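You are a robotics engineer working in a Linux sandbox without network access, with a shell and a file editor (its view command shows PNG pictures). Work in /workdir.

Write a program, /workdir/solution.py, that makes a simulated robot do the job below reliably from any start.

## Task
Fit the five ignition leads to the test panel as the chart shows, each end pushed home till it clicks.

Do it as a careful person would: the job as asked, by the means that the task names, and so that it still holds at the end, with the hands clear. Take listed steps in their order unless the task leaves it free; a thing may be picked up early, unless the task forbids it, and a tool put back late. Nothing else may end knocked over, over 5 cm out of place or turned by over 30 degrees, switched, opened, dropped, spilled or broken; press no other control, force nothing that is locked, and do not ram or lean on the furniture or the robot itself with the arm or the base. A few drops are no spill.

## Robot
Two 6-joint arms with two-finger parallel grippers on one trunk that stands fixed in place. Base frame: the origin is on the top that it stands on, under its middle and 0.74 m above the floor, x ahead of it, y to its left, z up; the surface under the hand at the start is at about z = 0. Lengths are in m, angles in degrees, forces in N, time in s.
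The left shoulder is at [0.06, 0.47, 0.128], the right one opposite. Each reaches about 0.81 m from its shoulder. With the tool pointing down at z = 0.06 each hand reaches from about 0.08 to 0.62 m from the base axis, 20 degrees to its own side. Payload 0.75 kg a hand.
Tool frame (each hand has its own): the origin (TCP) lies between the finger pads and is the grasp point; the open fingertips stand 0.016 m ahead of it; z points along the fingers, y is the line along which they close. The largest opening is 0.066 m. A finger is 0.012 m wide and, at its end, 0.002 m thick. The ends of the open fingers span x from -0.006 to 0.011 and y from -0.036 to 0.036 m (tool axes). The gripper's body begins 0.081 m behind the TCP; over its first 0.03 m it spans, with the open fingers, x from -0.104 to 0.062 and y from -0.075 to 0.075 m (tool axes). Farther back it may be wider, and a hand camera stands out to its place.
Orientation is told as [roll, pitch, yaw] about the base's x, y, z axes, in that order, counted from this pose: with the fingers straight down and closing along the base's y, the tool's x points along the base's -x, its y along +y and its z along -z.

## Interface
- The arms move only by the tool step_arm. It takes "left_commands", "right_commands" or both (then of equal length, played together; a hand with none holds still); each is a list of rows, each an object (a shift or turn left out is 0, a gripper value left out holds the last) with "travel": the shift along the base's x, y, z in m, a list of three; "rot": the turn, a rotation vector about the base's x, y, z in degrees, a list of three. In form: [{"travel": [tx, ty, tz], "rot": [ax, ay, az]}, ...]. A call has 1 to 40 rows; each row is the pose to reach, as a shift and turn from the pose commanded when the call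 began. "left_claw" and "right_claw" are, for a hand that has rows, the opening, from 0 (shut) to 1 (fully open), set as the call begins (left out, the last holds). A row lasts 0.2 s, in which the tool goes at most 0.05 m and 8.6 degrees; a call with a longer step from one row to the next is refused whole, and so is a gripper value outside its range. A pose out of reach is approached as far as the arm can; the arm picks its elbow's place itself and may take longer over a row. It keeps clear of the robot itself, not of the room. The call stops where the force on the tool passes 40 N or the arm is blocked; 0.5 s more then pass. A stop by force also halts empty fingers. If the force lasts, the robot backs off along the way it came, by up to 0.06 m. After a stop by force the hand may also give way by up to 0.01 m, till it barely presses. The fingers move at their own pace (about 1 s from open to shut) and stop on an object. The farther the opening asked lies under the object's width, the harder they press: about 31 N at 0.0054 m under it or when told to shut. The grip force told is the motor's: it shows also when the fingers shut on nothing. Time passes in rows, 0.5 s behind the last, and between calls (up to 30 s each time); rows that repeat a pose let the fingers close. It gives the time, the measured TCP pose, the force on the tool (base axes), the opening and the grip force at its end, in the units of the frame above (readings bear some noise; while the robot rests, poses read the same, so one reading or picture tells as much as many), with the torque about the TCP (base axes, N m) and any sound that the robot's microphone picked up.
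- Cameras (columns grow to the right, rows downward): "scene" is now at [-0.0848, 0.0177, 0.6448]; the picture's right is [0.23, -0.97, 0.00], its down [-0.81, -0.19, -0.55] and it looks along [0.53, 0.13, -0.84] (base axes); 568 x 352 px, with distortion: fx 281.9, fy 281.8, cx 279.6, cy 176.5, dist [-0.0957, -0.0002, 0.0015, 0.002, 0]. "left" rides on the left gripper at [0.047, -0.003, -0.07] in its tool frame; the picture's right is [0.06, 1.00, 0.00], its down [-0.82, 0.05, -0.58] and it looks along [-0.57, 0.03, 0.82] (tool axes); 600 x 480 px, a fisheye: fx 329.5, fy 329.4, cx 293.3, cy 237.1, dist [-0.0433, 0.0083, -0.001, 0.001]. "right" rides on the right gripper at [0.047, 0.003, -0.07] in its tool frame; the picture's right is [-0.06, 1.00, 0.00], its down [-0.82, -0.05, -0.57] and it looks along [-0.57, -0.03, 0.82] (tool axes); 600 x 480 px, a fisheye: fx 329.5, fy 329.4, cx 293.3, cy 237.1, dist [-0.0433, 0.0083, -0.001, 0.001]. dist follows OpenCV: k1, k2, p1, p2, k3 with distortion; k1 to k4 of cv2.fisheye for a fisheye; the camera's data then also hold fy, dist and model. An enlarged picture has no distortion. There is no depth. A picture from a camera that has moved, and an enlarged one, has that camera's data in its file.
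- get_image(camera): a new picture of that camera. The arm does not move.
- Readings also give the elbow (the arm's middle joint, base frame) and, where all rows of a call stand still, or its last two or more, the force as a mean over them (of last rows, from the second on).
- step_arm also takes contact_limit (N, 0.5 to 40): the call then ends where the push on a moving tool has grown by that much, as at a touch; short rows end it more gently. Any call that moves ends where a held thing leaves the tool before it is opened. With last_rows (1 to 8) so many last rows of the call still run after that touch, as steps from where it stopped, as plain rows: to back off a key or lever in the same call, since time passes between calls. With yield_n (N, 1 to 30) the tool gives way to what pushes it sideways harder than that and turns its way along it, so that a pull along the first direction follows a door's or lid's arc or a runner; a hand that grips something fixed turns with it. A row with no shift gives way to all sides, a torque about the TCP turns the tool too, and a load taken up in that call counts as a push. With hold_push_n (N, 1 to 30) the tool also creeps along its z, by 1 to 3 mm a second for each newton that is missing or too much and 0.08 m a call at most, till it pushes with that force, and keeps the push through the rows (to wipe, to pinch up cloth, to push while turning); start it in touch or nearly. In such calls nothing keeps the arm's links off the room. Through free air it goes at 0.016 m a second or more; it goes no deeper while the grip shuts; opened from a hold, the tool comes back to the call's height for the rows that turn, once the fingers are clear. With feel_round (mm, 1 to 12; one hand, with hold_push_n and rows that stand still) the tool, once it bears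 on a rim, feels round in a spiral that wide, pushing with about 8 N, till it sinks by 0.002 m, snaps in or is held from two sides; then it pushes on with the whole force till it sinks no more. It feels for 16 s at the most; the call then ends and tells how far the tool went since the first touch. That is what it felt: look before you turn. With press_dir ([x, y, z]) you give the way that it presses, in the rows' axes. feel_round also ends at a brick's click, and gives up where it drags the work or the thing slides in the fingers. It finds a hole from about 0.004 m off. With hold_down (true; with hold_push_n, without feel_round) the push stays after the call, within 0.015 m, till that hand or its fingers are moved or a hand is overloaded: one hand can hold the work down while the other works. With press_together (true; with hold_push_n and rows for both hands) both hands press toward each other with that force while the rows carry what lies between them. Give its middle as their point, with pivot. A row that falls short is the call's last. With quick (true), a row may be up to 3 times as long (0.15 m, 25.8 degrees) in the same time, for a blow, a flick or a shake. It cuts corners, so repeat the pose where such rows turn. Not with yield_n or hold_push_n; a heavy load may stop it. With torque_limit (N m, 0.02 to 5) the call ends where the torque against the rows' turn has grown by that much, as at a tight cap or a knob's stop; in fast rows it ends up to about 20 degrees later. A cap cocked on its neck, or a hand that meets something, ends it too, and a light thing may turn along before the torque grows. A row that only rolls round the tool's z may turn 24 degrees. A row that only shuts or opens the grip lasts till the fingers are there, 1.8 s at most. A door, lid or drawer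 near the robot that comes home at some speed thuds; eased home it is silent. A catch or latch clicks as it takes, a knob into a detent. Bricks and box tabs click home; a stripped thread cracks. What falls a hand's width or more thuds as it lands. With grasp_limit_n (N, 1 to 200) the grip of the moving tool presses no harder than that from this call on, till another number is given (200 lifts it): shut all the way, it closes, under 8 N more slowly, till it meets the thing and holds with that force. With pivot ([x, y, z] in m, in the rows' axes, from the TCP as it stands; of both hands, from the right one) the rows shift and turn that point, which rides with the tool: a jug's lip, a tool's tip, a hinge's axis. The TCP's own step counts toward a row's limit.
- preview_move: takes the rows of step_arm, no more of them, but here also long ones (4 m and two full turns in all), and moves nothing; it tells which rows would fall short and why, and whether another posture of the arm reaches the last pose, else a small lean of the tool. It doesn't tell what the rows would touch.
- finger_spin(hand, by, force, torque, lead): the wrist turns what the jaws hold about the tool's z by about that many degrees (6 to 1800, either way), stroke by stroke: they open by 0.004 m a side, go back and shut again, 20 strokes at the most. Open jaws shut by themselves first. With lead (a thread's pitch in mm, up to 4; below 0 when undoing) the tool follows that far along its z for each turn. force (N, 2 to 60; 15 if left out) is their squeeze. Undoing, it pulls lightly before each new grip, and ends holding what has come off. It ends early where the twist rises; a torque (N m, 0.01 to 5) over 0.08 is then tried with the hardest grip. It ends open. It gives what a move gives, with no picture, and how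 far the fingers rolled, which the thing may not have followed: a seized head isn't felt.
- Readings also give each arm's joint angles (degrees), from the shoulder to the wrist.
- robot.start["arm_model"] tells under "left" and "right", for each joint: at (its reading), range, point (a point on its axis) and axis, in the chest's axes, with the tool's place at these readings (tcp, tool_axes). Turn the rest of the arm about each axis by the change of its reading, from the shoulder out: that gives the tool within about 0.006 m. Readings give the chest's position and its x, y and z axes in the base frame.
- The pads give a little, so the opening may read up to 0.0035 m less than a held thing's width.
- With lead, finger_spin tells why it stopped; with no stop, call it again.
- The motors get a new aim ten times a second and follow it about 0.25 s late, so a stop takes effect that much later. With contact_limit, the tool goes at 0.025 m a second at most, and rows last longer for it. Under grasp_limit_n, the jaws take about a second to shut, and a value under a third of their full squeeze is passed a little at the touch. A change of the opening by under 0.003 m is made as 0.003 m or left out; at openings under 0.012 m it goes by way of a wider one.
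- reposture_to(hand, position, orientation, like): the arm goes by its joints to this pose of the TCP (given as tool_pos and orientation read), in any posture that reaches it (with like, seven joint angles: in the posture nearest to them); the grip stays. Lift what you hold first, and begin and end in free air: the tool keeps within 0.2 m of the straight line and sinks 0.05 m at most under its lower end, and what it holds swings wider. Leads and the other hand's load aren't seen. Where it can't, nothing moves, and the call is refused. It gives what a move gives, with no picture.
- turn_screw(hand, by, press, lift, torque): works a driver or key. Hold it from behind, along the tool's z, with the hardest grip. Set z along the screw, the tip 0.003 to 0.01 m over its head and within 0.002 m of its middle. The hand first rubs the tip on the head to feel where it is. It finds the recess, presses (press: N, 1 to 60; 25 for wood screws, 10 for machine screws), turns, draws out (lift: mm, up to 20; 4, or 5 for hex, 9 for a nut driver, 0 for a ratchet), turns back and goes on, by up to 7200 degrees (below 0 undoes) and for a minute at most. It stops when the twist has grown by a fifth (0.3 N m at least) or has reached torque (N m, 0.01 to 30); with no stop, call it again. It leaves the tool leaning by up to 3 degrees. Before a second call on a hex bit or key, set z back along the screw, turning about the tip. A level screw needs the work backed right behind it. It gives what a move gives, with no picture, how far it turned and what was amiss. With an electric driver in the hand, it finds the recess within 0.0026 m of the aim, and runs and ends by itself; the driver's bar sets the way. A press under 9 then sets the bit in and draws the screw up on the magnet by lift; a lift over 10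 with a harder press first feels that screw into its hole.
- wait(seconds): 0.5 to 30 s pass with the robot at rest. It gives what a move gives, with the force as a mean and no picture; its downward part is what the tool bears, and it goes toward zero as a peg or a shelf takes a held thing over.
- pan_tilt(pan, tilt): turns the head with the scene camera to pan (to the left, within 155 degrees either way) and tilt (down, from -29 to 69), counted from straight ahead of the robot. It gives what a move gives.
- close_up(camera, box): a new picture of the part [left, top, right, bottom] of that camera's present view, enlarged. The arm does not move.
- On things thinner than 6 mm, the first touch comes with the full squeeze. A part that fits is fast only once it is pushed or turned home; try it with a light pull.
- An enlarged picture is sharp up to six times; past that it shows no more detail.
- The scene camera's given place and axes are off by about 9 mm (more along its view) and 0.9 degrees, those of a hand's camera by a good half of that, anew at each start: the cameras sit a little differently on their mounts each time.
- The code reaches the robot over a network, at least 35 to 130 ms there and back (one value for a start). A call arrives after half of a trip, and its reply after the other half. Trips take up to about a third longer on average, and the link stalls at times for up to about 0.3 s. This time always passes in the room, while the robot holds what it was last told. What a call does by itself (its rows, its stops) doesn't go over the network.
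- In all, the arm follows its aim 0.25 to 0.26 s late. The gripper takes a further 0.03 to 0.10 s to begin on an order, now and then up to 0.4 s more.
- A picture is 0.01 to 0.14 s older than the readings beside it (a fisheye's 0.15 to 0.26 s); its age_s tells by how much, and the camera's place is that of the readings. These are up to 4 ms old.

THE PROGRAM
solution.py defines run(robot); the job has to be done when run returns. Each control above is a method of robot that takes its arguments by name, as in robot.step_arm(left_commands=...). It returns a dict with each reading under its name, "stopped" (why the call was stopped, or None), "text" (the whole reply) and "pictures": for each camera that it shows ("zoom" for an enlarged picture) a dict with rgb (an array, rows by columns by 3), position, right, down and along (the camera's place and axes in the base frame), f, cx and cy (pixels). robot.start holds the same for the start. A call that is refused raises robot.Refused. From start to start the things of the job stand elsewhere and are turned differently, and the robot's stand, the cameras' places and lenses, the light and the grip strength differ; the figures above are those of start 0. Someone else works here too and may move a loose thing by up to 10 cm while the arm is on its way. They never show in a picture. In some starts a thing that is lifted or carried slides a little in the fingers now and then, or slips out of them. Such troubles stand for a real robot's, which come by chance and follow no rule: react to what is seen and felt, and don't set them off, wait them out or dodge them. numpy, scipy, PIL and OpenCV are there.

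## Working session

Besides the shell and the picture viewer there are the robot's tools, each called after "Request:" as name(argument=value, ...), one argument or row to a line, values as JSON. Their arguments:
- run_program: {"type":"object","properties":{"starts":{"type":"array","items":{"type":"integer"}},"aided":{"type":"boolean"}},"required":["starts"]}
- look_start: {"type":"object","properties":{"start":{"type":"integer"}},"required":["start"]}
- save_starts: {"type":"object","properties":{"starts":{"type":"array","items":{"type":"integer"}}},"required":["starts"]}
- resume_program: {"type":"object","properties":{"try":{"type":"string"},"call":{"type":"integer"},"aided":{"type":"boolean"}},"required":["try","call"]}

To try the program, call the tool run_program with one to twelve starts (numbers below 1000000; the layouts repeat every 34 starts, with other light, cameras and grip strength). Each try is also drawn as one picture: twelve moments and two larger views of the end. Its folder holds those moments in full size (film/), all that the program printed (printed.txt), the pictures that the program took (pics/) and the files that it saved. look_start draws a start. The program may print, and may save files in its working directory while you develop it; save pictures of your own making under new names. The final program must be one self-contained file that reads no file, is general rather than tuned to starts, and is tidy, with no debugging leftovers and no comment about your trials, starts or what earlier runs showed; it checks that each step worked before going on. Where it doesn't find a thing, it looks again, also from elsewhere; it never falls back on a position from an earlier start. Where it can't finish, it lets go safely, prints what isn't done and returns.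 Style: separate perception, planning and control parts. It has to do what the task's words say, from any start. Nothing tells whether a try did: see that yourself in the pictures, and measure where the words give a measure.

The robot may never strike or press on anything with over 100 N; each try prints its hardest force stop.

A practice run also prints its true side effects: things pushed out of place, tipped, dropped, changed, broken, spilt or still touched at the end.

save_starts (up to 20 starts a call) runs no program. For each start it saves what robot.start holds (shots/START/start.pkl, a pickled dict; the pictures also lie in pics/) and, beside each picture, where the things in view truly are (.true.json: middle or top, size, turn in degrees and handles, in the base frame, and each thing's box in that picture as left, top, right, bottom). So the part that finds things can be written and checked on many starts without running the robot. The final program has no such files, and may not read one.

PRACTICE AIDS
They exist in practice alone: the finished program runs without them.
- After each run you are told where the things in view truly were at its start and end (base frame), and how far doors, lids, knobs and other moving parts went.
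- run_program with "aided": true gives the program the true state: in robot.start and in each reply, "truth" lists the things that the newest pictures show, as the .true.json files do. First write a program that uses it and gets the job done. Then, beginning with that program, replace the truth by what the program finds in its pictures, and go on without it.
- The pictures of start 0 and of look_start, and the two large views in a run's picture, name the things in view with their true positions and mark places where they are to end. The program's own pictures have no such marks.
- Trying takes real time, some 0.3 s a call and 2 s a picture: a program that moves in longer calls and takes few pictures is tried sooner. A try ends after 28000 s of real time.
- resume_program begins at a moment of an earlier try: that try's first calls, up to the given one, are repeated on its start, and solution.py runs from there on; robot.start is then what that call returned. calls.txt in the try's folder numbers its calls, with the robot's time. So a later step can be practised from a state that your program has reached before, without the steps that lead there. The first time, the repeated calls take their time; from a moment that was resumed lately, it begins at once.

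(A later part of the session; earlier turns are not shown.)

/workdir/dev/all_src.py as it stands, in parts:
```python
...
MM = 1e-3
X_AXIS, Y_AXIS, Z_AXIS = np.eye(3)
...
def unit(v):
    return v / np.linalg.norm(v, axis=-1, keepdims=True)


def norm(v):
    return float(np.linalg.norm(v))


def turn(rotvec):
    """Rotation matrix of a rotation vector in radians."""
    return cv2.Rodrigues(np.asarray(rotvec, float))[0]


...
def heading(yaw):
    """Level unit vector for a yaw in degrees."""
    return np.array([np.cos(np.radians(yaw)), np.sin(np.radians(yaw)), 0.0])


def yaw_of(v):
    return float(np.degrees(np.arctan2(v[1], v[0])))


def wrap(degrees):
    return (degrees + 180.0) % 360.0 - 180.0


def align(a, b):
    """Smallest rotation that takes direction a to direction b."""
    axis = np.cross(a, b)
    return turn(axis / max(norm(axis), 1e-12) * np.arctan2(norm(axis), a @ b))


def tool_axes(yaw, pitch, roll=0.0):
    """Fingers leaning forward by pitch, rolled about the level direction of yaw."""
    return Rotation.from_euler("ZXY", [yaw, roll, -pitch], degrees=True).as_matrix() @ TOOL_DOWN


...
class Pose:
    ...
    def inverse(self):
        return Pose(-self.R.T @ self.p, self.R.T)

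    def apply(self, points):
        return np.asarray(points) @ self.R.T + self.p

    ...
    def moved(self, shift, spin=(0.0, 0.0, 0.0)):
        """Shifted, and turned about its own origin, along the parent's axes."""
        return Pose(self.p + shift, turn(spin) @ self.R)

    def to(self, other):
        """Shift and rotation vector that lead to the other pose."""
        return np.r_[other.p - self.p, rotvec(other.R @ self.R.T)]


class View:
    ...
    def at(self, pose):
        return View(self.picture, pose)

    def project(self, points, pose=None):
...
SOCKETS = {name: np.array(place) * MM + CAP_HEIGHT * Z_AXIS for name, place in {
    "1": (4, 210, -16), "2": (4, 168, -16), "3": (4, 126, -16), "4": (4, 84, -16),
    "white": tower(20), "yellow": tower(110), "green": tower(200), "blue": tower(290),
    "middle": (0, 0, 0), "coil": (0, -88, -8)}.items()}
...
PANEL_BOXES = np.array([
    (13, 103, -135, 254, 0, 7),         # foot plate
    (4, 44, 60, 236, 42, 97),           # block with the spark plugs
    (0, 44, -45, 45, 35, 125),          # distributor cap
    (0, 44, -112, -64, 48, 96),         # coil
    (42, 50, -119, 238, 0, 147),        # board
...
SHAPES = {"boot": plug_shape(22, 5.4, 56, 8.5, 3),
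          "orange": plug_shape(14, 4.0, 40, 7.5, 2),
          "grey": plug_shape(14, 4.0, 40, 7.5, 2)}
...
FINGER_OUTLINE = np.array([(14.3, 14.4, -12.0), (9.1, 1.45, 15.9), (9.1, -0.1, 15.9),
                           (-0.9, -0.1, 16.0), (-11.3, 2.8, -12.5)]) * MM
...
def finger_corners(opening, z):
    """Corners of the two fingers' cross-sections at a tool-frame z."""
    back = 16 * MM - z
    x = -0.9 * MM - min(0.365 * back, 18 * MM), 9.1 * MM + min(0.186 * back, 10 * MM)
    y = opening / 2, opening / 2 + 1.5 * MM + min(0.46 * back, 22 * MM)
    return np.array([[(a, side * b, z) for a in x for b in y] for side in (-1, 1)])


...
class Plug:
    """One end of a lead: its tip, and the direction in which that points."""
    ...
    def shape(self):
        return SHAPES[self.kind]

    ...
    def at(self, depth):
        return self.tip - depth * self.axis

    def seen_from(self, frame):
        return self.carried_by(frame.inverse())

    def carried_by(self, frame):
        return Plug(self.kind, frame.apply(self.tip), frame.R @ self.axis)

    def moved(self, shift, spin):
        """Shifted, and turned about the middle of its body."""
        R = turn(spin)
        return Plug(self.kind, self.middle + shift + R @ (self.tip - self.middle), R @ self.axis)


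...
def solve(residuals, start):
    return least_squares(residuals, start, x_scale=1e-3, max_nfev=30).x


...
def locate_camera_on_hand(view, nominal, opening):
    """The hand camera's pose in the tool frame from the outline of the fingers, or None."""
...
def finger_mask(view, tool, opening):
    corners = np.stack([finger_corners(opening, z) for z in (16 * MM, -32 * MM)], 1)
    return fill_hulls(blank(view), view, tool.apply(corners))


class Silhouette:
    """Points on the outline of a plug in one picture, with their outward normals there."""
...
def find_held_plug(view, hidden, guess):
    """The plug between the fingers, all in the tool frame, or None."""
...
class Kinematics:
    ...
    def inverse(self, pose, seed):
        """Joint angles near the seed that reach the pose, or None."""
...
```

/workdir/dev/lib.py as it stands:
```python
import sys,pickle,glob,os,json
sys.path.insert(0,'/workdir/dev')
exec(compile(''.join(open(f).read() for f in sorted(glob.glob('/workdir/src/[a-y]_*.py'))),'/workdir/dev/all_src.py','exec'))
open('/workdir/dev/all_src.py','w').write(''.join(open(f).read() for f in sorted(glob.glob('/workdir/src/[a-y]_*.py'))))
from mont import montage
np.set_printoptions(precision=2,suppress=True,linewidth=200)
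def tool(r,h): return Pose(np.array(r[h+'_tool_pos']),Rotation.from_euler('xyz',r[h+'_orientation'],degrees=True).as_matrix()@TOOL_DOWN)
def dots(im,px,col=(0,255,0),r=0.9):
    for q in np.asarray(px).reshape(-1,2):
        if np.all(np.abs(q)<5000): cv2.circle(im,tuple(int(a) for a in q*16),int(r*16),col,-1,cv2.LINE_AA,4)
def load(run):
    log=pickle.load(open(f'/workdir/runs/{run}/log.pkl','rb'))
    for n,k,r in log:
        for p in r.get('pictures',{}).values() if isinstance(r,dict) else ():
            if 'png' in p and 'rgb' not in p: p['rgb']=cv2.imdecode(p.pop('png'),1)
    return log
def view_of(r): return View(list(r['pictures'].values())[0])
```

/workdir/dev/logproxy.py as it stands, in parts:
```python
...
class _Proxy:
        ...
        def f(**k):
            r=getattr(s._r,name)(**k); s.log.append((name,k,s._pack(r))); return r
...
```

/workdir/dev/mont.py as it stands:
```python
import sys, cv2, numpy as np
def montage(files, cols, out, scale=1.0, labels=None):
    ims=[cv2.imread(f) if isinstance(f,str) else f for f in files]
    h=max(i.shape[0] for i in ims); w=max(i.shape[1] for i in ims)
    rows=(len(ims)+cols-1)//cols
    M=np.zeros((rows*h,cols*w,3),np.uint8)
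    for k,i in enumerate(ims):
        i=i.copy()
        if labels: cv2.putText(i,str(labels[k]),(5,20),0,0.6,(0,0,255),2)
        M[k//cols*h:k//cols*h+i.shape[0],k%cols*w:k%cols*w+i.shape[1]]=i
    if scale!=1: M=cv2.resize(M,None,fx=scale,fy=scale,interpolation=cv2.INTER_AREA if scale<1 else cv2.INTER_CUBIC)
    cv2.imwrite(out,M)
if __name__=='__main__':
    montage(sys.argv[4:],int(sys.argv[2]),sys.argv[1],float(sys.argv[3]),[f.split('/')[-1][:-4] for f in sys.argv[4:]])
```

View /workdir/view/m1.png

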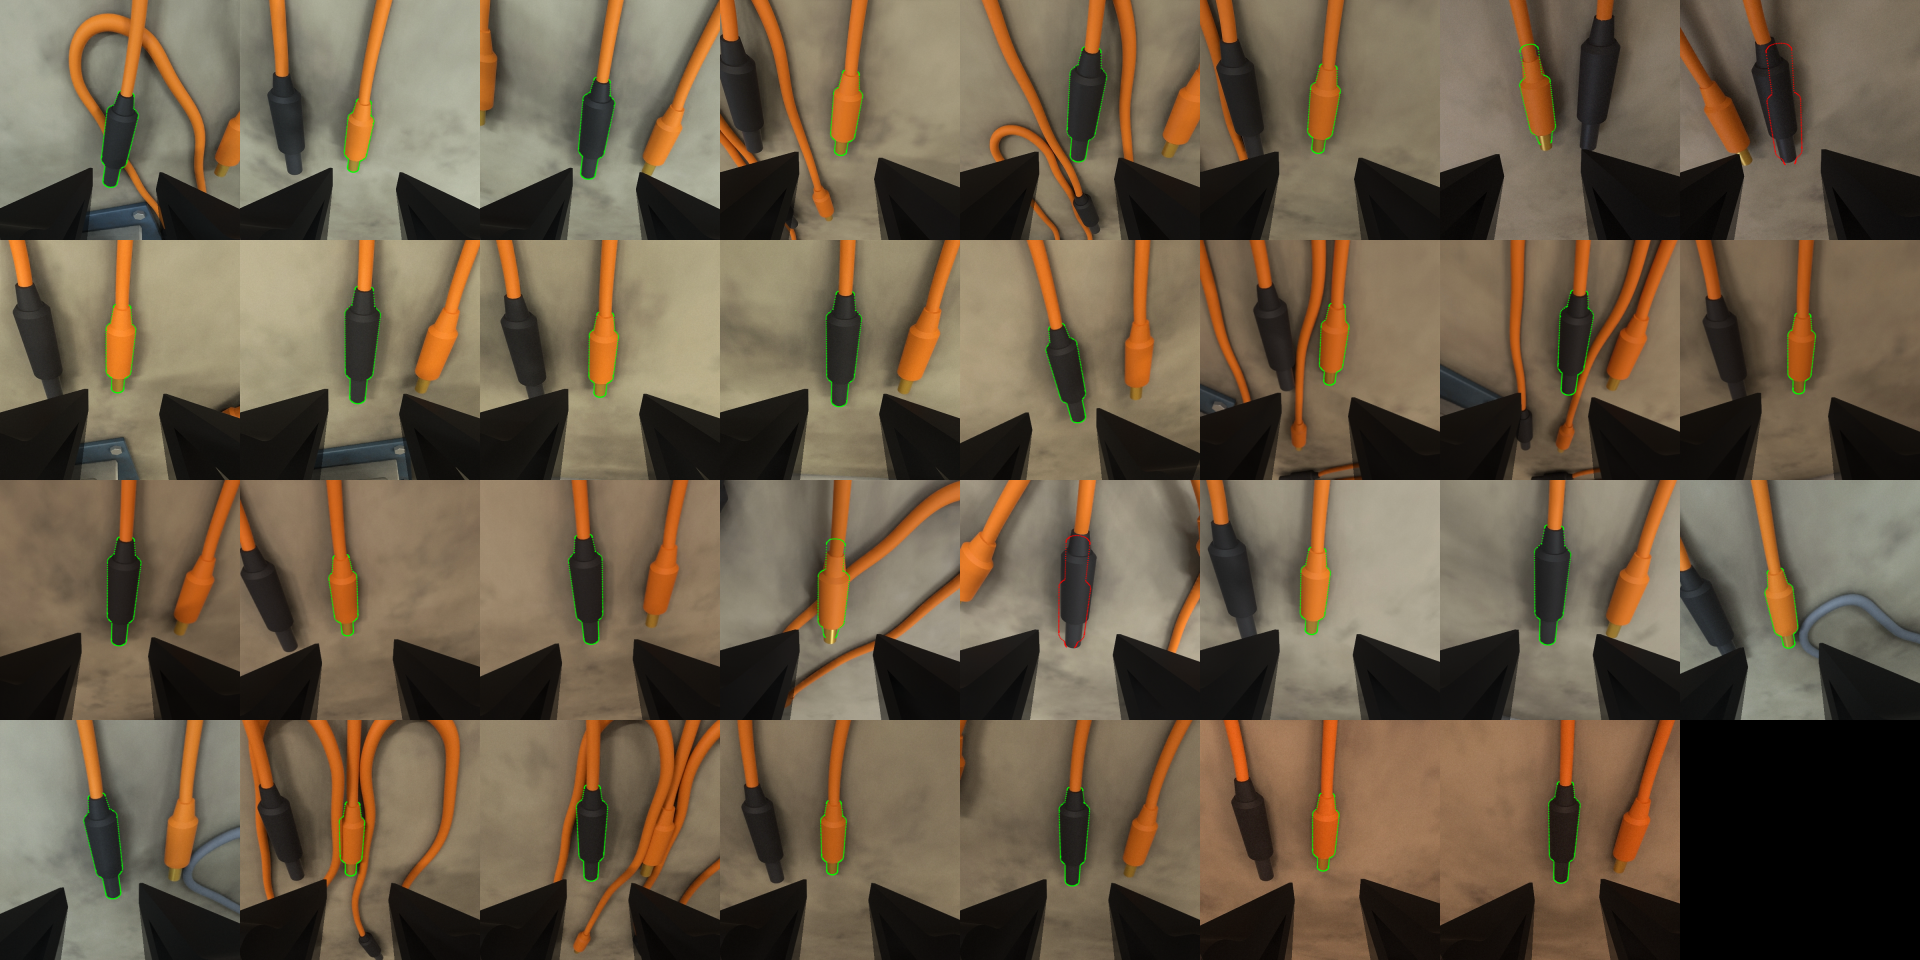

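```bash
cd /workdir && cat > dev/t5.py <<'E'
import sys; sys.path.insert(0,'/workdir/dev')
from lib import *
import time
log=pickle.load(open('runs/006_start0/log.pkl','rb'))
print(type(log),log[0][0], [ (i,e[0]) for i,e in enumerate(log)][:5])
ims=[];last=None;mount=None
for i,e in enumerate(log):
    n,k,r=e[:3]
    if 'left_tool_pos' in r: last=r
    if n=='close_up' and k['camera']=='left':
        V=view_of(r); T=tool(last,'left'); nom=T.inverse()@V.pose; op=last['left_opening']
        m=locate_camera_on_hand(V,nom,op)
        if mount is None: mount=m
        print(i,op,None if m is None else np.r_[nom.to(m)[:3]*1000,np.degrees(nom.to(m)[3:])])
        if op<0.02:
            kind='orange' if op<0.0145 else 'boot'; s=SHAPES[kind]
            ax=tool_axes(0,25).T@X_AXIS
            V=V.at(mount); hid=finger_mask(V,Pose(np.zeros(3),np.eye(3)),op)
            g=Plug(kind,tool_axes(0,25).T@np.array([0.029 if kind=='orange' else 0.042,0,-0.0108]),ax)
            t0=time.time(); p=find_held_plug(V,hid,g); dt=time.time()-t0
            im=V.rgb[:,:,::-1].copy(); im[hid>0]//=2
            dots(im,V.project(Silhouette(V,g,hid).points),(0,0,255),0.6)
            if p: dots(im,V.project(Silhouette(V,p,hid).points)); print('   ',kind,p.tip*1000,np.degrees(p.axis-g.axis),'%.2fs'%dt)
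            ims.append(im)
montage(ims,4,'view/m1.png',0.8)
E
python dev/t5.py
```

```text
<class 'list'> start [(0, 'start'), (1, 'step_arm'), (2, 'pan_tilt'), (3, 'step_arm'), (4, 'step_arm')]
7 0.0361 [ 3.86 -3.96 -6.8  -0.35 -0.11 -0.05]
9 0.0361 [ 4.06 -3.46 -6.77 -0.42  0.01  0.07]
11 0.0134 [ 3.62 -3.88 -6.17 -0.4  -0.08 -0.47]
    orange [-19.45   0.15  21.19] [0.02 0.42 0.03] 0.11s
13 0.0134 [ 3.56 -4.05 -5.08 -0.47 -0.06 -0.42]
    orange [-19.6    0.14  21.41] [-0.01  0.4  -0.02] 0.10s
19 0.0134 [ 3.43 -4.09 -5.59 -0.4  -0.01 -0.51]
    orange [-19.62   0.17  21.48] [0.02 0.44 0.04] 0.10s
28 0.0134 None
    orange [-19.48   0.17  21.13] [0.01 0.47 0.02] 0.10s
38 0.0365 [ 3.91 -3.18 -6.55 -0.29  0.01  0.05]
40 0.0367 [ 4.08 -3.34 -6.35 -0.35 -0.04  0.13]
42 0.0154 None
    boot [-29.29   0.28  23.61] [-0.69  0.47 -1.54] 0.11s
44 0.0154 None
    boot [-29.26   0.26  23.59] [-0.67  0.47 -1.5 ] 0.10s
50 0.0154 None
    boot [-29.33   0.38  23.73] [-0.67  0.65 -1.5 ] 0.11s
59 0.0152 None
    boot [-29.78   0.21  22.49] [-1.31  0.39 -3.03] 0.12s
```

View /workdir/view/m1.png

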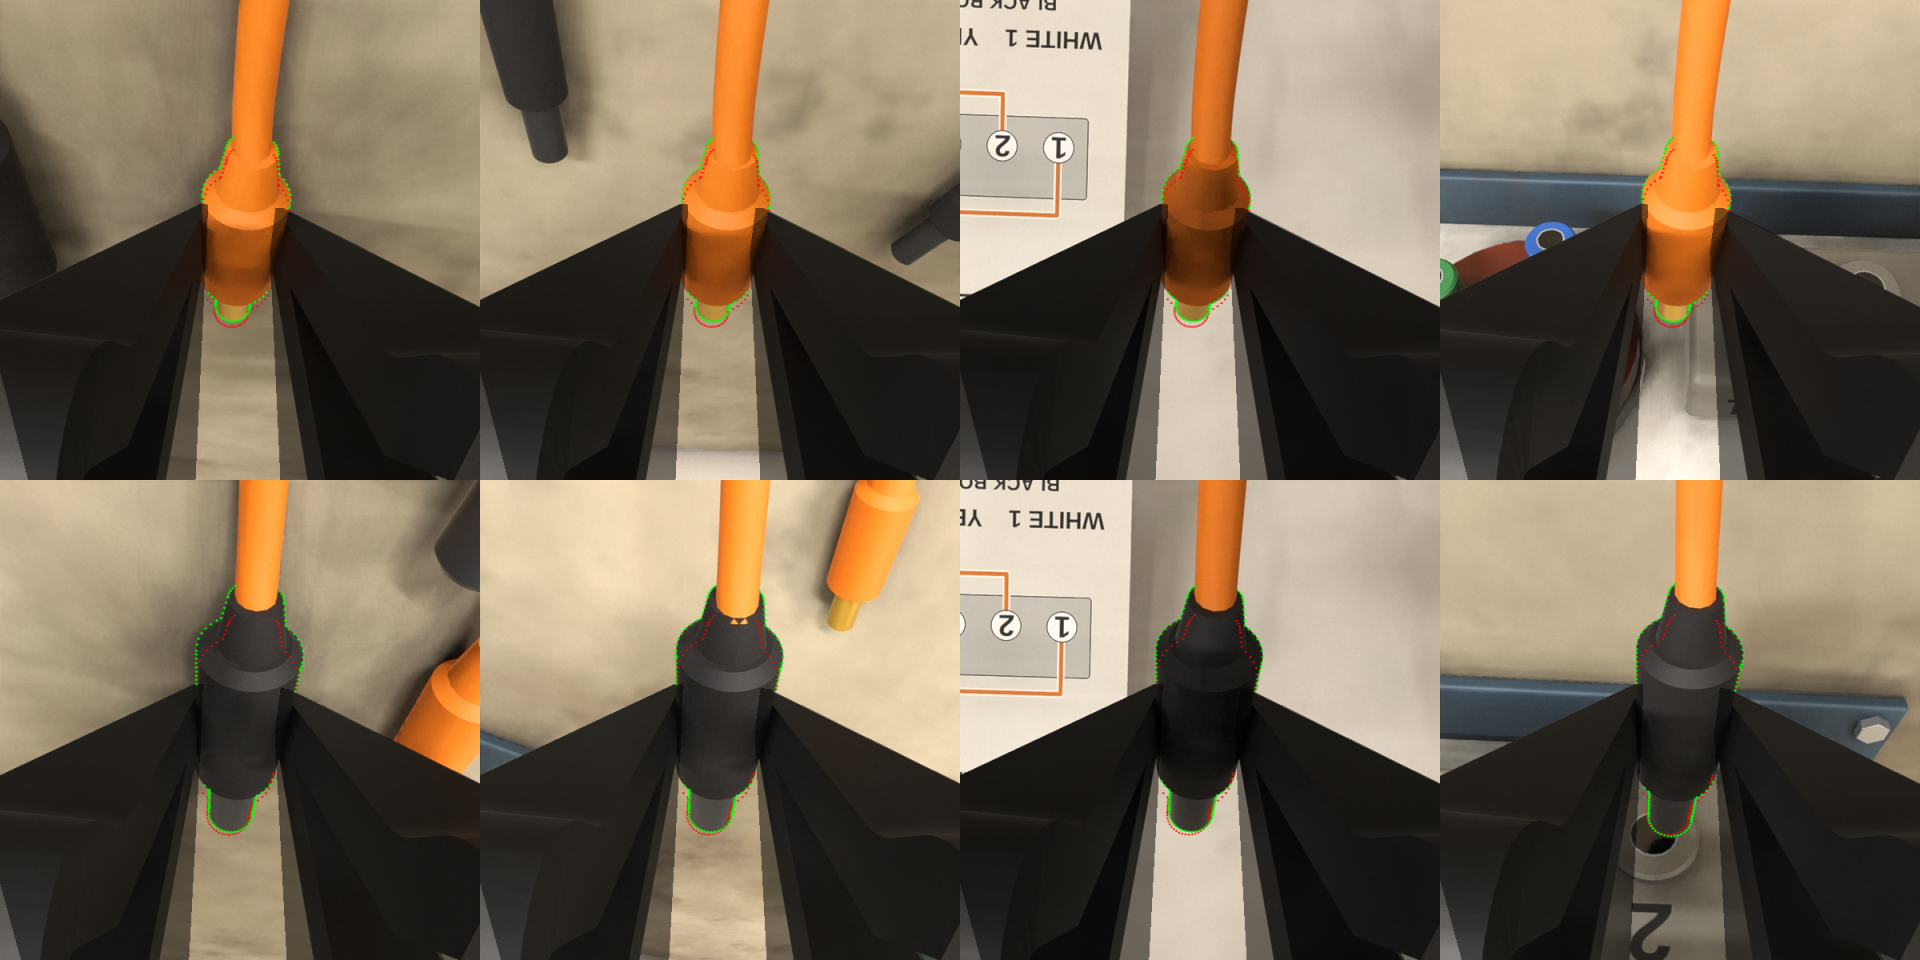

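```bash
cd /workdir && cat dev/k7.py; cat dev/panels.py | head -30; python - <<'E'
import pickle,numpy as np
P=pickle.load(open('/workdir/dev/panels.pkl','rb'))
print(type(P)); 
for k,v in (P.items() if isinstance(P,dict) else enumerate(P)): print(k,np.round(v,3) if not isinstance(v,tuple) else [np.round(a,3) for a in v])
E
```

```text
import sys; sys.path.insert(0,'/workdir/dev')
from lib import *
for st in (12,27):
    log=load(f'009_start{st}'); rec=pickle.load(open(f'runs/009_start{st}/rec.pkl','rb')); S=log[0][2]; R=[r for n,k,r in log if n=='step_arm']
    for h in('left','right'):
        K=Kinematics(S,h); T=[];L=[]
        for (tag,d),r in zip(rec,R):
            c,m,j,F=d[h]; j=np.radians(j)[JOINTS]; q=K.inverse(Pose(*m),j); u=K.inverse(Pose(*c),j)
            T.append(K.jacobian(q)[1].T@np.r_[F,r[h+'_ft_torque']]); L.append(u-q)
        T=np.array(T);L=np.array(L)
        print(st,h,*['K %.0f sag %.2f rms %.2f|'%(-(p:=np.polyfit(L[:,j],T[:,j],1))[0],np.degrees(-p[1]/p[0]),np.std(np.polyval(p,L[:,j])-T[:,j])) for j in range(6)])
K=Kinematics(S,'left')
for q in ([0,0,90,0,90,0],[0,0,10,0,90,0],[0,0,20,0,90,0],[0,0,30,0,90,0],[0,0,45,0,90,0],[20,0,90,0,90,0],[0,0,90,0,90,20],[0,20,90,0,70,0]):
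    T,P,A=K.forward(np.radians(q)); print(q,T.p,Rotation.from_matrix(T.R@TOOL_DOWN.T).as_euler('xyz',degrees=True),'elbow',P[2],'wrist',P[4],norm(P[4]-P[1]).__round__(3))
import pickle,numpy as np,cv2,json
from scipy.optimize import least_squares
from scipy.spatial.transform import Rotation as Rot
np.set_printoptions(precision=3,suppress=True,linewidth=200)
def proj(p,X):
    q=(X-p['position'])@np.stack([p['right'],p['down'],p['along']],1)
    K=np.array([[p['f'],0,p['cx']],[0,p['fy'],p['cy']],[0,0,1]])
    return cv2.projectPoints(q,np.zeros(3),np.zeros(3),K,np.array(p['dist'],float))[0][:,0]
def ray(p,u):
    K=np.array([[p['f'],0,p['cx']],[0,p['fy'],p['cy']],[0,0,1]])
    n=cv2.undistortPoints(np.array(u,float).reshape(-1,1,2),K,np.array(p['dist'],float))[:,0]
    return np.c_[n,np.ones(len(n))]@np.stack([p['right'],p['down'],p['along']])
def plane(p,u,z):
    d=ray(p,u); return p['position']+d*((z-p['position'][2])/d[:,2])[:,None]
out={}
for i in range(34):
    d=pickle.load(open(f'shots/{i}/start.pkl','rb')); p=d['pictures']['scene']
    hsv=cv2.cvtColor(p['rgb'],cv2.COLOR_RGB2HSV)
    m=((hsv[...,0]>92)&(hsv[...,0]<118)&(hsv[...,1]>50)&(hsv[...,2]>25)).astype(np.uint8)
    v,u=np.nonzero(m); X=plane(p,np.c_[u,v],0.004)
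    ok=(X[:,0]>0.3)&(X[:,0]<0.62)&(abs(X[:,1])<0.4); m[:]=0; m[v[ok],u[ok]]=1
    n,l,st,c=cv2.connectedComponentsWithStats(cv2.dilate(m,np.ones((3,7),np.uint8)))
    k=1+st[1:,2].argmax(); v,u=np.nonzero((l==k)&(m>0)); X=plane(p,np.c_[u,v],0.004)
    best=min((np.ptp(np.percentile(X[:,:2]@[np.cos(a),np.sin(a)],[2,60])),a) for a in np.radians(np.arange(-25,25,0.5)))
    a=best[1]; e=np.array([np.cos(a),np.sin(a)]); f=np.array([-e[1],e[0]])
    s=X[:,:2]@f; fr=np.percentile(X[:,:2]@e,2); c=e*fr+f*(s.min()+s.max())/2
    out[i]=(c,np.degrees(a),np.ptp(s))
    print(i,c,round(np.degrees(a),1),round(np.ptp(s),3),d['left_tool_pos'],d['right_tool_pos'],p['position'])
pickle.dump(out,open('dev/panels.pkl','wb'))
<class 'dict'>
0 [array([ 0.449, -0.048]), np.float64(0.5), np.float64(0.381)]
1 [array([ 0.451, -0.067]), np.float64(0.0), np.float64(0.382)]
2 [array([0.379, 0.032]), np.float64(0.0), np.float64(0.369)]
3 [array([ 0.371, -0.059]), np.float64(0.5), np.float64(0.379)]
4 [array([ 0.409, -0.025]), np.float64(1.0), np.float64(0.367)]
5 [array([ 0.462, -0.051]), np.float64(-0.5), np.float64(0.387)]
6 [array([0.462, 0.025]), np.float64(0.0), np.float64(0.36)]
7 [array([ 0.342, -0.076]), np.float64(0.0), np.float64(0.38)]
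8 [array([ 0.432, -0.03 ]), np.float64(-2.5), np.float64(0.386)]
9 [array([ 0.341, -0.053]), np.float64(-0.5), np.float64(0.38)]
10 [array([ 0.45 , -0.066]), np.float64(-0.5), np.float64(0.386)]
11 [array([0.412, 0.07 ]), np.float64(0.5), np.float64(0.173)]
12 [array([ 0.341, -0.064]), np.float64(0.5), np.float64(0.382)]
13 [array([ 0.346, -0.081]), np.float64(0.5), np.float64(0.382)]
14 [array([0.459, 0.076]), np.float64(-0.5), np.float64(0.372)]
15 [array([0.459, 0.038]), np.float64(0.0), np.float64(0.373)]
16 [array([ 0.443, -0.066]), np.float64(0.0), np.float64(0.382)]
17 [array([ 0.443, -0.051]), np.float64(-1.5), np.float64(0.369)]
18 [array([0.412, 0.037]), np.float64(-1.0), np.float64(0.112)]
19 [array([ 0.447, -0.078]), np.float64(0.0), np.float64(0.389)]
20 [array([0.453, 0.083]), np.float64(-0.5), np.float64(0.374)]
21 [array([0.433, 0.047]), np.float64(0.5), np.float64(0.377)]
22 [array([0.449, 0.044]), np.float64(0.0), np.float64(0.383)]
23 [array([ 0.438, -0.066]), np.float64(0.5), np.float64(0.373)]
24 [array([ 0.34 , -0.064]), np.float64(-0.5), np.float64(0.368)]
25 [array([0.443, 0.094]), np.float64(-0.5), np.float64(0.384)]
26 [array([ 0.363, -0.022]), np.float64(0.0), np.float64(0.37)]
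27 [array([0.379, 0.029]), np.float64(0.5), np.float64(0.38)]
28 [array([ 0.352, -0.057]), np.float64(0.0), np.float64(0.4)]
29 [array([0.354, 0.007]), np.float64(1.0), np.float64(0.244)]
30 [array([ 0.456, -0.064]), np.float64(-1.0), np.float64(0.372)]
31 [array([0.443, 0.151]), np.float64(0.5), np.float64(0.1)]
32 [array([ 0.402, -0.005]), np.float64(1.0), np.float64(0.383)]
33 [array([0.467, 0.022]), np.float64(1.5), np.float64(0.393)]
```

```bash
cd /workdir && python - <<'E'
import pickle,numpy as np
d=pickle.load(open('shots/0/start.pkl','rb'))
print(d.keys()); m=d['arm_model']['left']
for k,v in m.items(): print(k,v)
print(d['text'][:600])
E
cat dev/e6.py | head -40; cat dev/k5.py dev/k6.py
```

```text
dict_keys(['stopped', 'text', 'clock', 'left_tool_pos', 'left_orientation', 'left_wrist_force', 'left_ft_torque', 'left_opening', 'left_finger_force', 'left_joint angles', 'left_elbow', 'right_tool_pos', 'right_orientation', 'right_wrist_force', 'right_ft_torque', 'right_opening', 'right_finger_force', 'right_joint angles', 'right_elbow', 'chest position', 'chest axes', 'head pan, tilt', 'pictures', 'arm_model'])
at [50.55, 9.79, 0.0, 68.69, 0.01, 102.46, 50.28]
range [[-175.0, 175.0], [-104.0, 70.0], [0.0, 0.0], [2.0, 178.0], [-175.0, 175.0], [-105.0, 126.0], [-175.0, 175.0]]
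point [[0.06, 0.47, -0.048], [0.06, 0.47, 0.0], [0.06, 0.47, 0.0], [0.1297, 0.3853, 0.2855], [0.2542, 0.234, 0.3255], [0.3165, 0.1583, 0.3454], [0.3154, 0.1596, 0.2407]]
axis [[0.0, 0.0, -1.0], [0.7722, 0.6353, 0.0], [0.0, 0.0, 0.0], [0.7722, 0.6353, 0.0], [-0.6226, 0.7567, -0.1996], [0.7723, 0.6353, -0.0002], [0.0106, -0.0126, 0.9999]]
slides [False, False, False, False, False, False, False]
tcp [0.3144, 0.1608, 0.1457]
tool_axes [[-0.9999, 0.004, 0.0099], [0.0041, 0.9999, 0.0126], [-0.0098, 0.0126, -0.9999]]
clock: 0.0
left_tool_pos: [0.3145, 0.1609, 0.2739]
left_orientation: [0.7, 0.6, -0.2]
left_wrist_force: [0.6, 0.5, -0.5]
left_ft_torque: [0.02, -0.01, -0.01]
left_opening: 0.066
left_finger_force: 0.0
left_joint angles: [50.6, 9.8, 0.0, 68.7, 0.0, 102.5, 50.3]
left_elbow: [0.13, 0.385, 0.4139]
right_tool_pos: [0.3207, -0.1456, 0.2738]
right_orientation: [-0.7, 0.4, 0.4]
right_wrist_force: [-0.3, 1.3, 0.4]
right_ft_torque: [0.04, 0.0, -0.02]
right_opening: 0.066
right_finger_force: 0.1
right_joint angles: [51.2, 13.2, 0.0, 63.9, -0.1, 103.7, 50.8]
right_elbow: [0.1391, -0.372, 0.407]
chest posi
def ori(o): return Rotation.from_euler('xyz',o,degrees=True).as_matrix()@TOOL_DOWN
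def eul(R): return list(Rotation.from_matrix(R@TOOL_DOWN.T).as_euler('xyz',degrees=True))
def run(robot):
    rng=np.random.default_rng(0); H=('left','right'); K={h:Kinematics(robot.start,h) for h in H}
    base={'left':Pose(np.array([0.33,0.14,0.2]),tool_axes(0,25,-10)),'right':Pose(np.array([0.33,-0.14,0.2]),tool_axes(0,25,10))}
    cmd={}; rec=[]
    def rd(r,h): return Pose(np.array(r[h+'_tool_pos']),ori(r[h+'_orientation']))
    for h in H:
        r=robot.reposture_to(hand=h,position=list(base[h].p),orientation=eul(base[h].R)); cmd[h]=base[h]; print(r['text'][-600:] if h=='left' else '')
    qb={h:K[h].inverse(base[h],np.radians(r[h+'_joint angles'])[JOINTS]) for h in H}
    def play(paths,tag):
        k={}
        for h in H:
            k[h+'_commands']=[{'travel':list(cmd[h].to(p)[:3]),'rot':list(np.degrees(cmd[h].to(p)[3:]))} for p in paths[h]]; cmd[h]=paths[h][-1]
        r=robot.step_arm(**k); rec.append((tag,{h:((cmd[h].p,cmd[h].R),(rd(r,h).p,rd(r,h).R),r[h+'_joint angles'],r[h+'_wrist_force']) for h in H})); return r
    for i in range(6):
        for s in list(range(0,6))+list(range(6,-6,-1))+list(range(-6,1)):
            if i: continue
            play({h:[K[h].forward(qb[h]+np.radians(0.3*s*np.array([1,1,-1,1,1,1])))[0]]*2 for h in H},'ramp')
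    q={h:qb[h].copy() for h in H}
    for i in range(40):
        for h in H: q[h]=qb[h]+0.7*(q[h]-qb[h])+np.radians(rng.normal(0,1,6))*rng.choice([0.3,1,1.5])
        play({h:[K[h].forward(q[h])[0]]*2 for h in H},'rand')
        if i%10==0: play({h:[cmd[h]]*3 for h in H},'hold')
    for n,rep in((8,1),(14,1),(8,2)):
      for i in range(5):
        for h in H: q[h]=qb[h]+np.radians(rng.normal(0,0.5,6))
        amp=np.repeat(np.linspace(1.3,0,n+1)*(-1)**np.arange(n+1),rep)
        play({h:[K[h].forward(q[h]+np.radians(a)*np.array([0.6,1,-1,0.6,0.6,0.6]))[0] for a in amp] for h in H},f'dith{n}_{rep}')
    import pickle; pickle.dump(rec,open('rec.pkl','wb'))
import sys; sys.path.insert(0,'/workdir/dev')
from lib import *
for st in (12,26):
    log=load(f'008_start{st}'); S=log[0][2]
    for h in('left','right'):
        K=Kinematics(S,h); cmd=tool(S,h); q=np.radians(S[h+'_joint angles'])[JOINTS]; print(st,h)
        for n,k,r in log:
            if n=='step_arm' and h+'_commands' in k:
                row=k[h+'_commands'][-1]; cmd=cmd.moved(row['travel'],np.radians(row['rot']))
                q2=K.inverse(tool(r,h),np.radians(r[h+'_joint angles'])[JOINTS]); qc=K.inverse(cmd,q2)
                if qc is None or 'out of reach' in r['text']: print('  unreachable'); break
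                print('  moved',np.degrees(q2-q).round(0),' lag',np.degrees(qc-q2),' F',r[h+'_wrist_force'],'q',np.degrees(q2[1:3]).round(0)); q=q2
import sys; sys.path.insert(0,'/workdir/dev')
from lib import *
for st in (12,27):
    rec=pickle.load(open(f'runs/009_start{st}/rec.pkl','rb')); S=load(f'009_start{st}')[0][2]
    for h in('left','right'):
        K=Kinematics(S,h); rows=[]
        for tag,d in rec:
            c,m,j,F=d[h]; j=np.radians(j)[JOINTS]; q=K.inverse(Pose(*m),j); u=K.inverse(Pose(*c),j)
            rows.append((tag,np.degrees(u),np.degrees(q),Pose(*c).to(Pose(*m))[:3]*1000,np.degrees(j)))
        if st==12 and h=='left':
            for k,(tag,u,q,e,j) in enumerate(rows):
                if k and (k<45 or tag.startswith('d')): print(tag,'du',u-rows[k-1][1],'dq',q-rows[k-1][2],'lag',u-q,'e',e.round(1))
        U=np.array([r[1] for r in rows]);Q=np.array([r[2] for r in rows]); n=sum(not r[0].startswith('d') for r in rows)
        for j in range(6):
            f=lambda x:np.clip(Q[:n-1,j],U[1:n,j]-x[0]-x[1],U[1:n,j]-x[0]+x[1])-Q[1:n,j]
            s=least_squares(f,[0,0.3]); print(st,h,j,'sag,band',s.x,'rms',np.std(s.fun).round(3))
        for t in('dith8_1','dith14_1','dith8_2'): e=np.array([r[3] for r in rows if r[0]==t]); print(t,e.mean(0),e.std(0))
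```

```bash
cd /workdir && git init -q 2>/dev/null; mv src/e_kinematics.py src/bb_kinematics.py 2>/dev/null; ls src; cat > src/bb_kinematics.py <<'E'
# ======================================================================================
# The arm's model
# ======================================================================================

JOINTS = [0, 1, 3, 4, 5, 6]
SIDES = {"left": 1, "right": -1}
ORIGIN = Pose(np.zeros(3), np.eye(3))


def frame_of(position, axes):
    return Pose(np.array(position, float), Rotation.from_matrix(np.transpose(axes)).as_matrix())


@dataclass(frozen=True, eq=False)
class Kinematics:
    """One arm as a chain of six turning axes in the base frame, as it stands at the angles `home`."""
    home: np.ndarray
    limits: np.ndarray
    points: np.ndarray
    axes: np.ndarray
    tool: Pose

    @classmethod
    def of(cls, start, hand):
        model, chest = start["arm_model"][hand], frame_of(start["chest position"], start["chest axes"])
        return cls(np.radians(model["at"])[JOINTS], np.radians(model["range"])[JOINTS],
                   chest.apply(np.array(model["point"])[JOINTS]), unit(np.array(model["axis"])[JOINTS]) @ chest.R.T,
                   chest @ frame_of(model["tcp"], model["tool_axes"]))

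    def corrected(self, base, offsets, tool):
        """The same arm on a displaced base, with offsets in its joints and a displaced tool."""
        return Kinematics(self.home - offsets, self.limits, base.apply(self.points), self.axes @ base.R.T,
                          base @ self.tool @ tool)

    def chain(self, angles):
        """The tool's pose, and a point on each axis with its direction."""
        R, p = np.eye(3), np.zeros(3)
        points, axes = np.empty((6, 3)), np.empty((6, 3))
        for j in range(6):
            points[j], axes[j] = R @ self.points[j] + p, R @ self.axes[j]
            R = R @ turn(self.axes[j] * (angles[j] - self.home[j]))
            p = points[j] - R @ self.points[j]
        return Pose(p, R) @ self.tool, points, axes

    def forward(self, angles):
        return self.chain(angles)[0]

    def inverse(self, pose, seed):
        """Joint angles near the seed that reach the pose, or None."""
        angles = np.array(seed, float)
        weights = np.array([1, 1, 1, 0.2, 0.2, 0.2])
        for _ in range(30):
            tool, points, axes = self.chain(angles)
            miss = tool.to(pose) * weights
            if norm(miss) < 0.02 * MM:
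                return angles
            J = (np.c_[np.cross(axes, tool.p - points), axes] * weights).T
            step = np.linalg.solve(J.T @ J + 1e-5 * np.eye(6), J.T @ miss)
            angles += step * min(1.0, 0.5 / np.abs(step).max())
        return None

    def posture(self, pose):
        """Joint angles for the pose with the elbow up and the wrist unflipped, clear of the limits, or None."""
        shoulder, elbow, wrist = self.points[[1, 2, 4]]
        upper, lower = norm(elbow - shoulder), norm(wrist - elbow)
        reach = pose.apply(self.tool.local(wrist)) - shoulder
        if norm(reach) > upper + lower - 8 * MM or norm(reach[:2]) < 0.1:
            return None
        azimuth = yaw_of(reach)
        angles = self.inverse(pose, np.radians([-azimuth, 0, 80, 0, 80, wrap(yaw_of(pose.R[:, 1]) - 90 - azimuth)]))
        if angles is None:
            return None
        angles = np.radians(wrap(np.degrees(angles)))
        inside = np.all(np.abs(angles - self.limits.mean(1)) < np.ptp(self.limits, axis=1) / 2 - 0.08)
        return angles if inside and angles[2] > 0.4 and angles[4] > 0.2 and abs(angles[3]) < 1.9 else None
E
sed -i 's/\[a-y\]_\*/[a-y]*/g' dev/lib.py
cat > src/f_planning.py <<'E'
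# ======================================================================================
# Planning: clearance
# ======================================================================================


def box_surface(*spans):
    lines = [np.linspace(low, high, int((high - low) / 14) + 2) for low, high in spans]
    points = np.array(list(itertools.product(*lines)))
    return points[np.any((points == np.min(spans, 1)) | (points == np.max(spans, 1)), axis=1)]


# The hand behind its fingers as balls in the tool frame: x, y, z and radius.
HAND_BODY = MM * np.r_[
    np.pad(box_surface((-40, 40), (-75, 75), (-111, -81)), ((0, 0), (0, 1))),
    np.pad(box_surface((-104, -40), (-30, 30), (-125, -81)), ((0, 0), (0, 1))),
    [(47, 0, -70, 22), (52, 0, -90, 25), (0, 0, -135, 45), (0, 0, -170, 45), (0, 0, -200, 48)]]


def finger_balls(opening):
    corners = np.array([finger_corners(opening, z) for z in np.r_[16:-33:-6, -42:-82:-10] * MM])
    points = np.concatenate([corners, (corners[:, :, :2] + corners[:, :, 2:]) / 2], 2).reshape(-1, 3)
    return np.pad(points, ((0, 0), (0, 1)))


def rod_distances(points, a, b):
    along = np.clip((points - a) @ (b - a) / ((b - a) @ (b - a)), 0, 1)
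    return np.linalg.norm(points - a - along[:, None] * (b - a), axis=1)


class Room:
    """What the hands have to keep off: the panel with its plugs, the chart, the wall and the robot."""

    ROBOT = [(np.zeros(3), 0.7 * Z_AXIS, 0.05)] + [
        (np.array([0.06, y, -0.1]), np.array([0.06, y, 0.08]), 0.11) for y in (-0.47, 0.47)]

    def __init__(self, panel):
        self.panel = panel
        self.plugged = {}

    def seated(self, kind, socket):
        """A plug as it sits when it is home in that socket."""
        return Plug(kind, SOCKETS[socket] + SHAPES[kind].nose * X_AXIS, X_AXIS).carried_by(self.panel)

    def solids(self):
        return [self.panel.apply(list(itertools.product(*box))) for box in PANEL_BOXES[:5]]

    def gap(self, frame, balls, but=None):
        """The least distance from balls, given in a frame, to anything but the bench and the plug in one socket."""
        points, radii = frame.apply(balls[:, :3]), balls[:, 3]
        local = self.panel.local(points)[:, None]
        outside = np.maximum(PANEL_BOXES[..., 0] - local, local - PANEL_BOXES[..., 1])
        gaps = np.where(outside.max(2) > 0, np.linalg.norm(np.maximum(outside, 0), axis=2), outside.max(2)).min(1)
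        plugs = [self.seated(kind, socket) for socket, kind in self.plugged.items() if socket != but]
        for a, b, radius in self.ROBOT + [(plug.tip, plug.rear, plug.shape.radius) for plug in plugs]:
            gaps = np.minimum(gaps, rod_distances(points, a, b) - radius)
        return float(np.min(gaps - radii))

    def gaps(self, model, angles, opening, but=None):
        """How far the fingers are from things on the bench, and the rest of the arm from these and the bench."""
        tool, points, _ = model.chain(angles)
        forearm = np.c_[tool.local(np.linspace(points[4], points[2], 5)), np.full(5, 45 * MM)]
        body = np.r_[HAND_BODY, forearm]
        height = np.min(tool.apply(body[:, :3])[:, 2] - body[:, 3])
        return self.gap(tool, finger_balls(opening), but), min(self.gap(tool, body, but), height)


def shortfall(value, wanted):
    return max(0.0, 1 - value / wanted) ** 2


def strain(angles):
    """Cost of a posture that is stretched out or has its wrist nearly straight."""
    return 4 * shortfall(angles[2] - 0.4, 0.45) + 3 * shortfall(angles[4] - 0.2, 0.5)


# ======================================================================================
# Planning: fitting a plug
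# ======================================================================================

STANDOFF = 30 * MM


@dataclass(frozen=True, eq=False)
class Fit:
    """How the hand stands when the plug that it holds is home."""
    pose: Pose
    roll: float
    cost: float


def grip_frame(plug, pitch, roll, depth):
    """The tool's pose for a grip on a lying plug, with the fingertips level with its underside."""
    R = align(heading(yaw_of(plug.axis)), plug.axis) @ tool_axes(yaw_of(plug.axis), pitch, roll)
    upright = tool_axes(0, pitch)
    tips = FINGER_OUTLINE[2:4] @ upright.T
    offset = [-tips[:, 0].mean() + 3 * MM, 0, -tips[:, 2].min() - plug.shape.radius]
    return Pose(plug.at(depth) + R @ upright.T @ offset, R)


def usual_depth(kind):
    return SHAPES[kind].shoulder - (12 if kind == "boot" else 9) * MM


def usual_hold(kind, pitch):
    """A plug in the tool frame, as a grip with this pitch should leave it."""
    plug = Plug(kind, np.zeros(3), X_AXIS)
    return plug.seen_from(grip_frame(plug, pitch, 0.0, usual_depth(kind)))


def release_opening(kind):
    return 2 * SHAPES[kind].radius + 5 * MM


def plan_fit(room, model, side, held, socket):
    """The best roll about the held plug's axis for pushing it into the socket, or None."""
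    seated = room.seated(held.kind, socket)
    across = unit(Y_AXIS - held.axis[1] * held.axis)
    upright = room.panel.R @ np.array([held.axis, across, np.cross(held.axis, across)])
    best = None
    for roll in range(-15, 66, 5):
        R = turn(seated.axis * np.radians(-side * roll)) @ upright
        pose = Pose(seated.tip - R @ held.tip, R)
        angles = model.posture(pose.moved(np.array([12, 0, 8]) * MM))
        if angles is None:
            continue
        fingers, body = room.gaps(model, model.inverse(pose, angles), release_opening(held.kind), but=socket)
        cost = strain(angles) + 6 * shortfall(fingers, 5 * MM) + 6 * shortfall(body, 20 * MM) + (roll / 50) ** 2
        if fingers > 0 and body > 4 * MM and (best is None or cost < best.cost):
            best = Fit(pose, roll, cost)
    return best
E
cat > dev/p1.py <<'E'
import sys; sys.path.insert(0,'/workdir/dev')
from lib import *
import time
S=pickle.load(open('shots/0/start.pkl','rb')); K={h:Kinematics.of(S,h) for h in SIDES}
seq=[('right','orange','green'),('right','boot','4'),('left','boot','2'),('left','orange','blue'),('left','boot','1'),('left','orange','white'),('right','grey','coil'),('right','grey','middle'),('left','boot','3'),('left','orange','yellow')]
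for xp,yp in [(0.33,-0.14),(0.39,-0.14),(0.44,-0.14),(0.455,-0.155),(0.45,-0.09),(0.39,-0.06),(0.45,-0.03),(0.33,0.035),(0.455,0.04)]:
    room=Room(Pose(np.array([xp,yp,0]),np.eye(3))); out=[]; t=time.time()
    for h,kind,s in seq:
        F=[(f.cost,p,f.roll) for p in (20,25,32,40) if (f:=plan_fit(room,K[h],SIDES[h],usual_hold(kind,p),s))]
        out.append(s+(':%.1f/%d/%d'%min(F) if F else ':NONE')); room.plugged[s]=kind
    print(xp,yp,*out,'%.1fs'%(time.time()-t))
print(usual_hold('orange',25).tip*1000,usual_hold('boot',25).tip*1000)
E
python dev/p1.py
```

```text
a_geometry.py
b_parts.py
bb_kinematics.py
c_panel.py
d_leads.py
0.33 -0.14 green:0.0/20/0 4:0.0/20/0 2:0.0/20/0 blue:0.2/32/20 1:0.0/20/0 white:0.1/40/15 coil:0.0/20/0 middle:0.1/20/15 3:0.0/20/0 yellow:0.4/32/30 3.0s
0.39 -0.14 green:0.0/20/0 4:0.0/20/0 2:0.0/20/0 blue:0.2/40/25 1:0.0/20/0 white:0.2/40/20 coil:0.0/20/0 middle:0.1/20/15 3:0.0/20/0 yellow:0.5/40/35 2.2s
0.44 -0.14 green:0.0/20/0 4:0.0/20/0 2:0.0/20/0 blue:0.4/40/30 1:0.0/20/0 white:0.3/40/25 coil:0.0/20/0 middle:0.1/20/15 3:0.0/32/0 yellow:0.8/40/40 2.8s
0.455 -0.155 green:0.0/20/0 4:0.0/20/0 2:0.0/25/0 blue:0.8/40/35 1:0.0/20/0 white:0.5/40/35 coil:0.0/20/0 middle:0.1/20/15 3:0.0/40/0 yellow:1.5/40/50 2.4s
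0.45 -0.09 green:0.0/20/0 4:0.0/25/0 2:0.0/20/0 blue:0.1/40/15 1:0.0/20/0 white:0.1/40/10 coil:0.0/20/0 middle:0.1/20/15 3:0.0/20/0 yellow:0.3/40/25 2.6s
0.39 -0.06 green:0.0/20/0 4:0.0/25/0 2:0.0/20/0 blue:0.0/40/0 1:0.0/20/0 white:0.0/32/0 coil:0.0/20/0 middle:0.1/20/15 3:0.0/20/0 yellow:0.0/40/10 3.7s
0.45 -0.03 green:0.0/20/0 4:0.0/40/10 2:0.0/20/0 blue:0.0/32/0 1:0.0/20/0 white:0.0/32/0 coil:0.0/20/0 middle:0.1/20/15 3:0.0/20/0 yellow:0.0/40/10 2.5s
0.33 0.035 green:0.0/20/0 4:0.1/40/15 2:0.0/20/0 blue:0.0/20/0 1:0.0/20/0 white:0.0/20/0 coil:0.0/20/0 middle:0.1/20/15 3:0.0/20/0 yellow:0.0/20/0 3.1s
0.455 0.04 green:0.0/32/0 4:0.4/40/30 2:0.0/20/0 blue:0.0/20/0 1:0.0/20/0 white:0.0/20/0 coil:0.0/20/0 middle:0.1/25/15 3:0.0/20/0 yellow:0.0/25/0 2.0s
[-23.57   0.    22.86] [-35.78   0.    27.45]
```

```bash
cd /workdir && ls -la src && wc -l src/* && rm -rf .git && python -c "
import sys; sys.path.insert(0,'dev')
from lib import *
print('ok', usual_depth('boot'), usual_depth('orange'))
for k in ('orange','boot'):
  for p in (25,40):
    h=usual_hold(k,p); T=grip_frame(Plug(k,np.zeros(3),X_AXIS),p,0,usual_depth(k)); print(k,p,T.p*1000, T.apply(FINGER_OUTLINE[2:4])*1000)
"
```

```text
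total 64
drwxr-xr-x 2 agent agent  4096 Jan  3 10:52 .
drwxr-xr-x 9 agent agent  4096 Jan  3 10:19 ..
-rw-r--r-- 1 agent agent  4605 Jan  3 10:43 a_geometry.py
-rw-r--r-- 1 agent agent  3897 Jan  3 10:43 b_parts.py
-rw-r--r-- 1 agent agent  3469 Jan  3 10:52 bb_kinematics.py
-rw-r--r-- 1 agent agent  9788 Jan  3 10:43 c_panel.py
-rw-r--r-- 1 agent agent 16544 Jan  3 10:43 d_leads.py
-rw-r--r-- 1 agent agent  5747 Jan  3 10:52 f_planning.py
  139 src/a_geometry.py
  108 src/b_parts.py
   75 src/bb_kinematics.py
  195 src/c_panel.py
  319 src/d_leads.py
  130 src/f_planning.py
  966 total
ok 0.044 0.031
orange 25 [-31.02   0.    10.76] [[-32.55  -0.1   -7.5 ]
 [-23.45  -0.1   -3.36]]
orange 40 [-35.11   0.    10.53] [[-31.86  -0.1   -7.5 ]
 [-24.14  -0.1   -1.15]]
boot 25 [-44.02   0.     9.76] [[-45.55  -0.1   -8.5 ]
 [-36.45  -0.1   -4.36]]
boot 40 [-48.11   0.     9.53] [[-44.86  -0.1   -8.5 ]
 [-37.14  -0.1   -2.15]]
```

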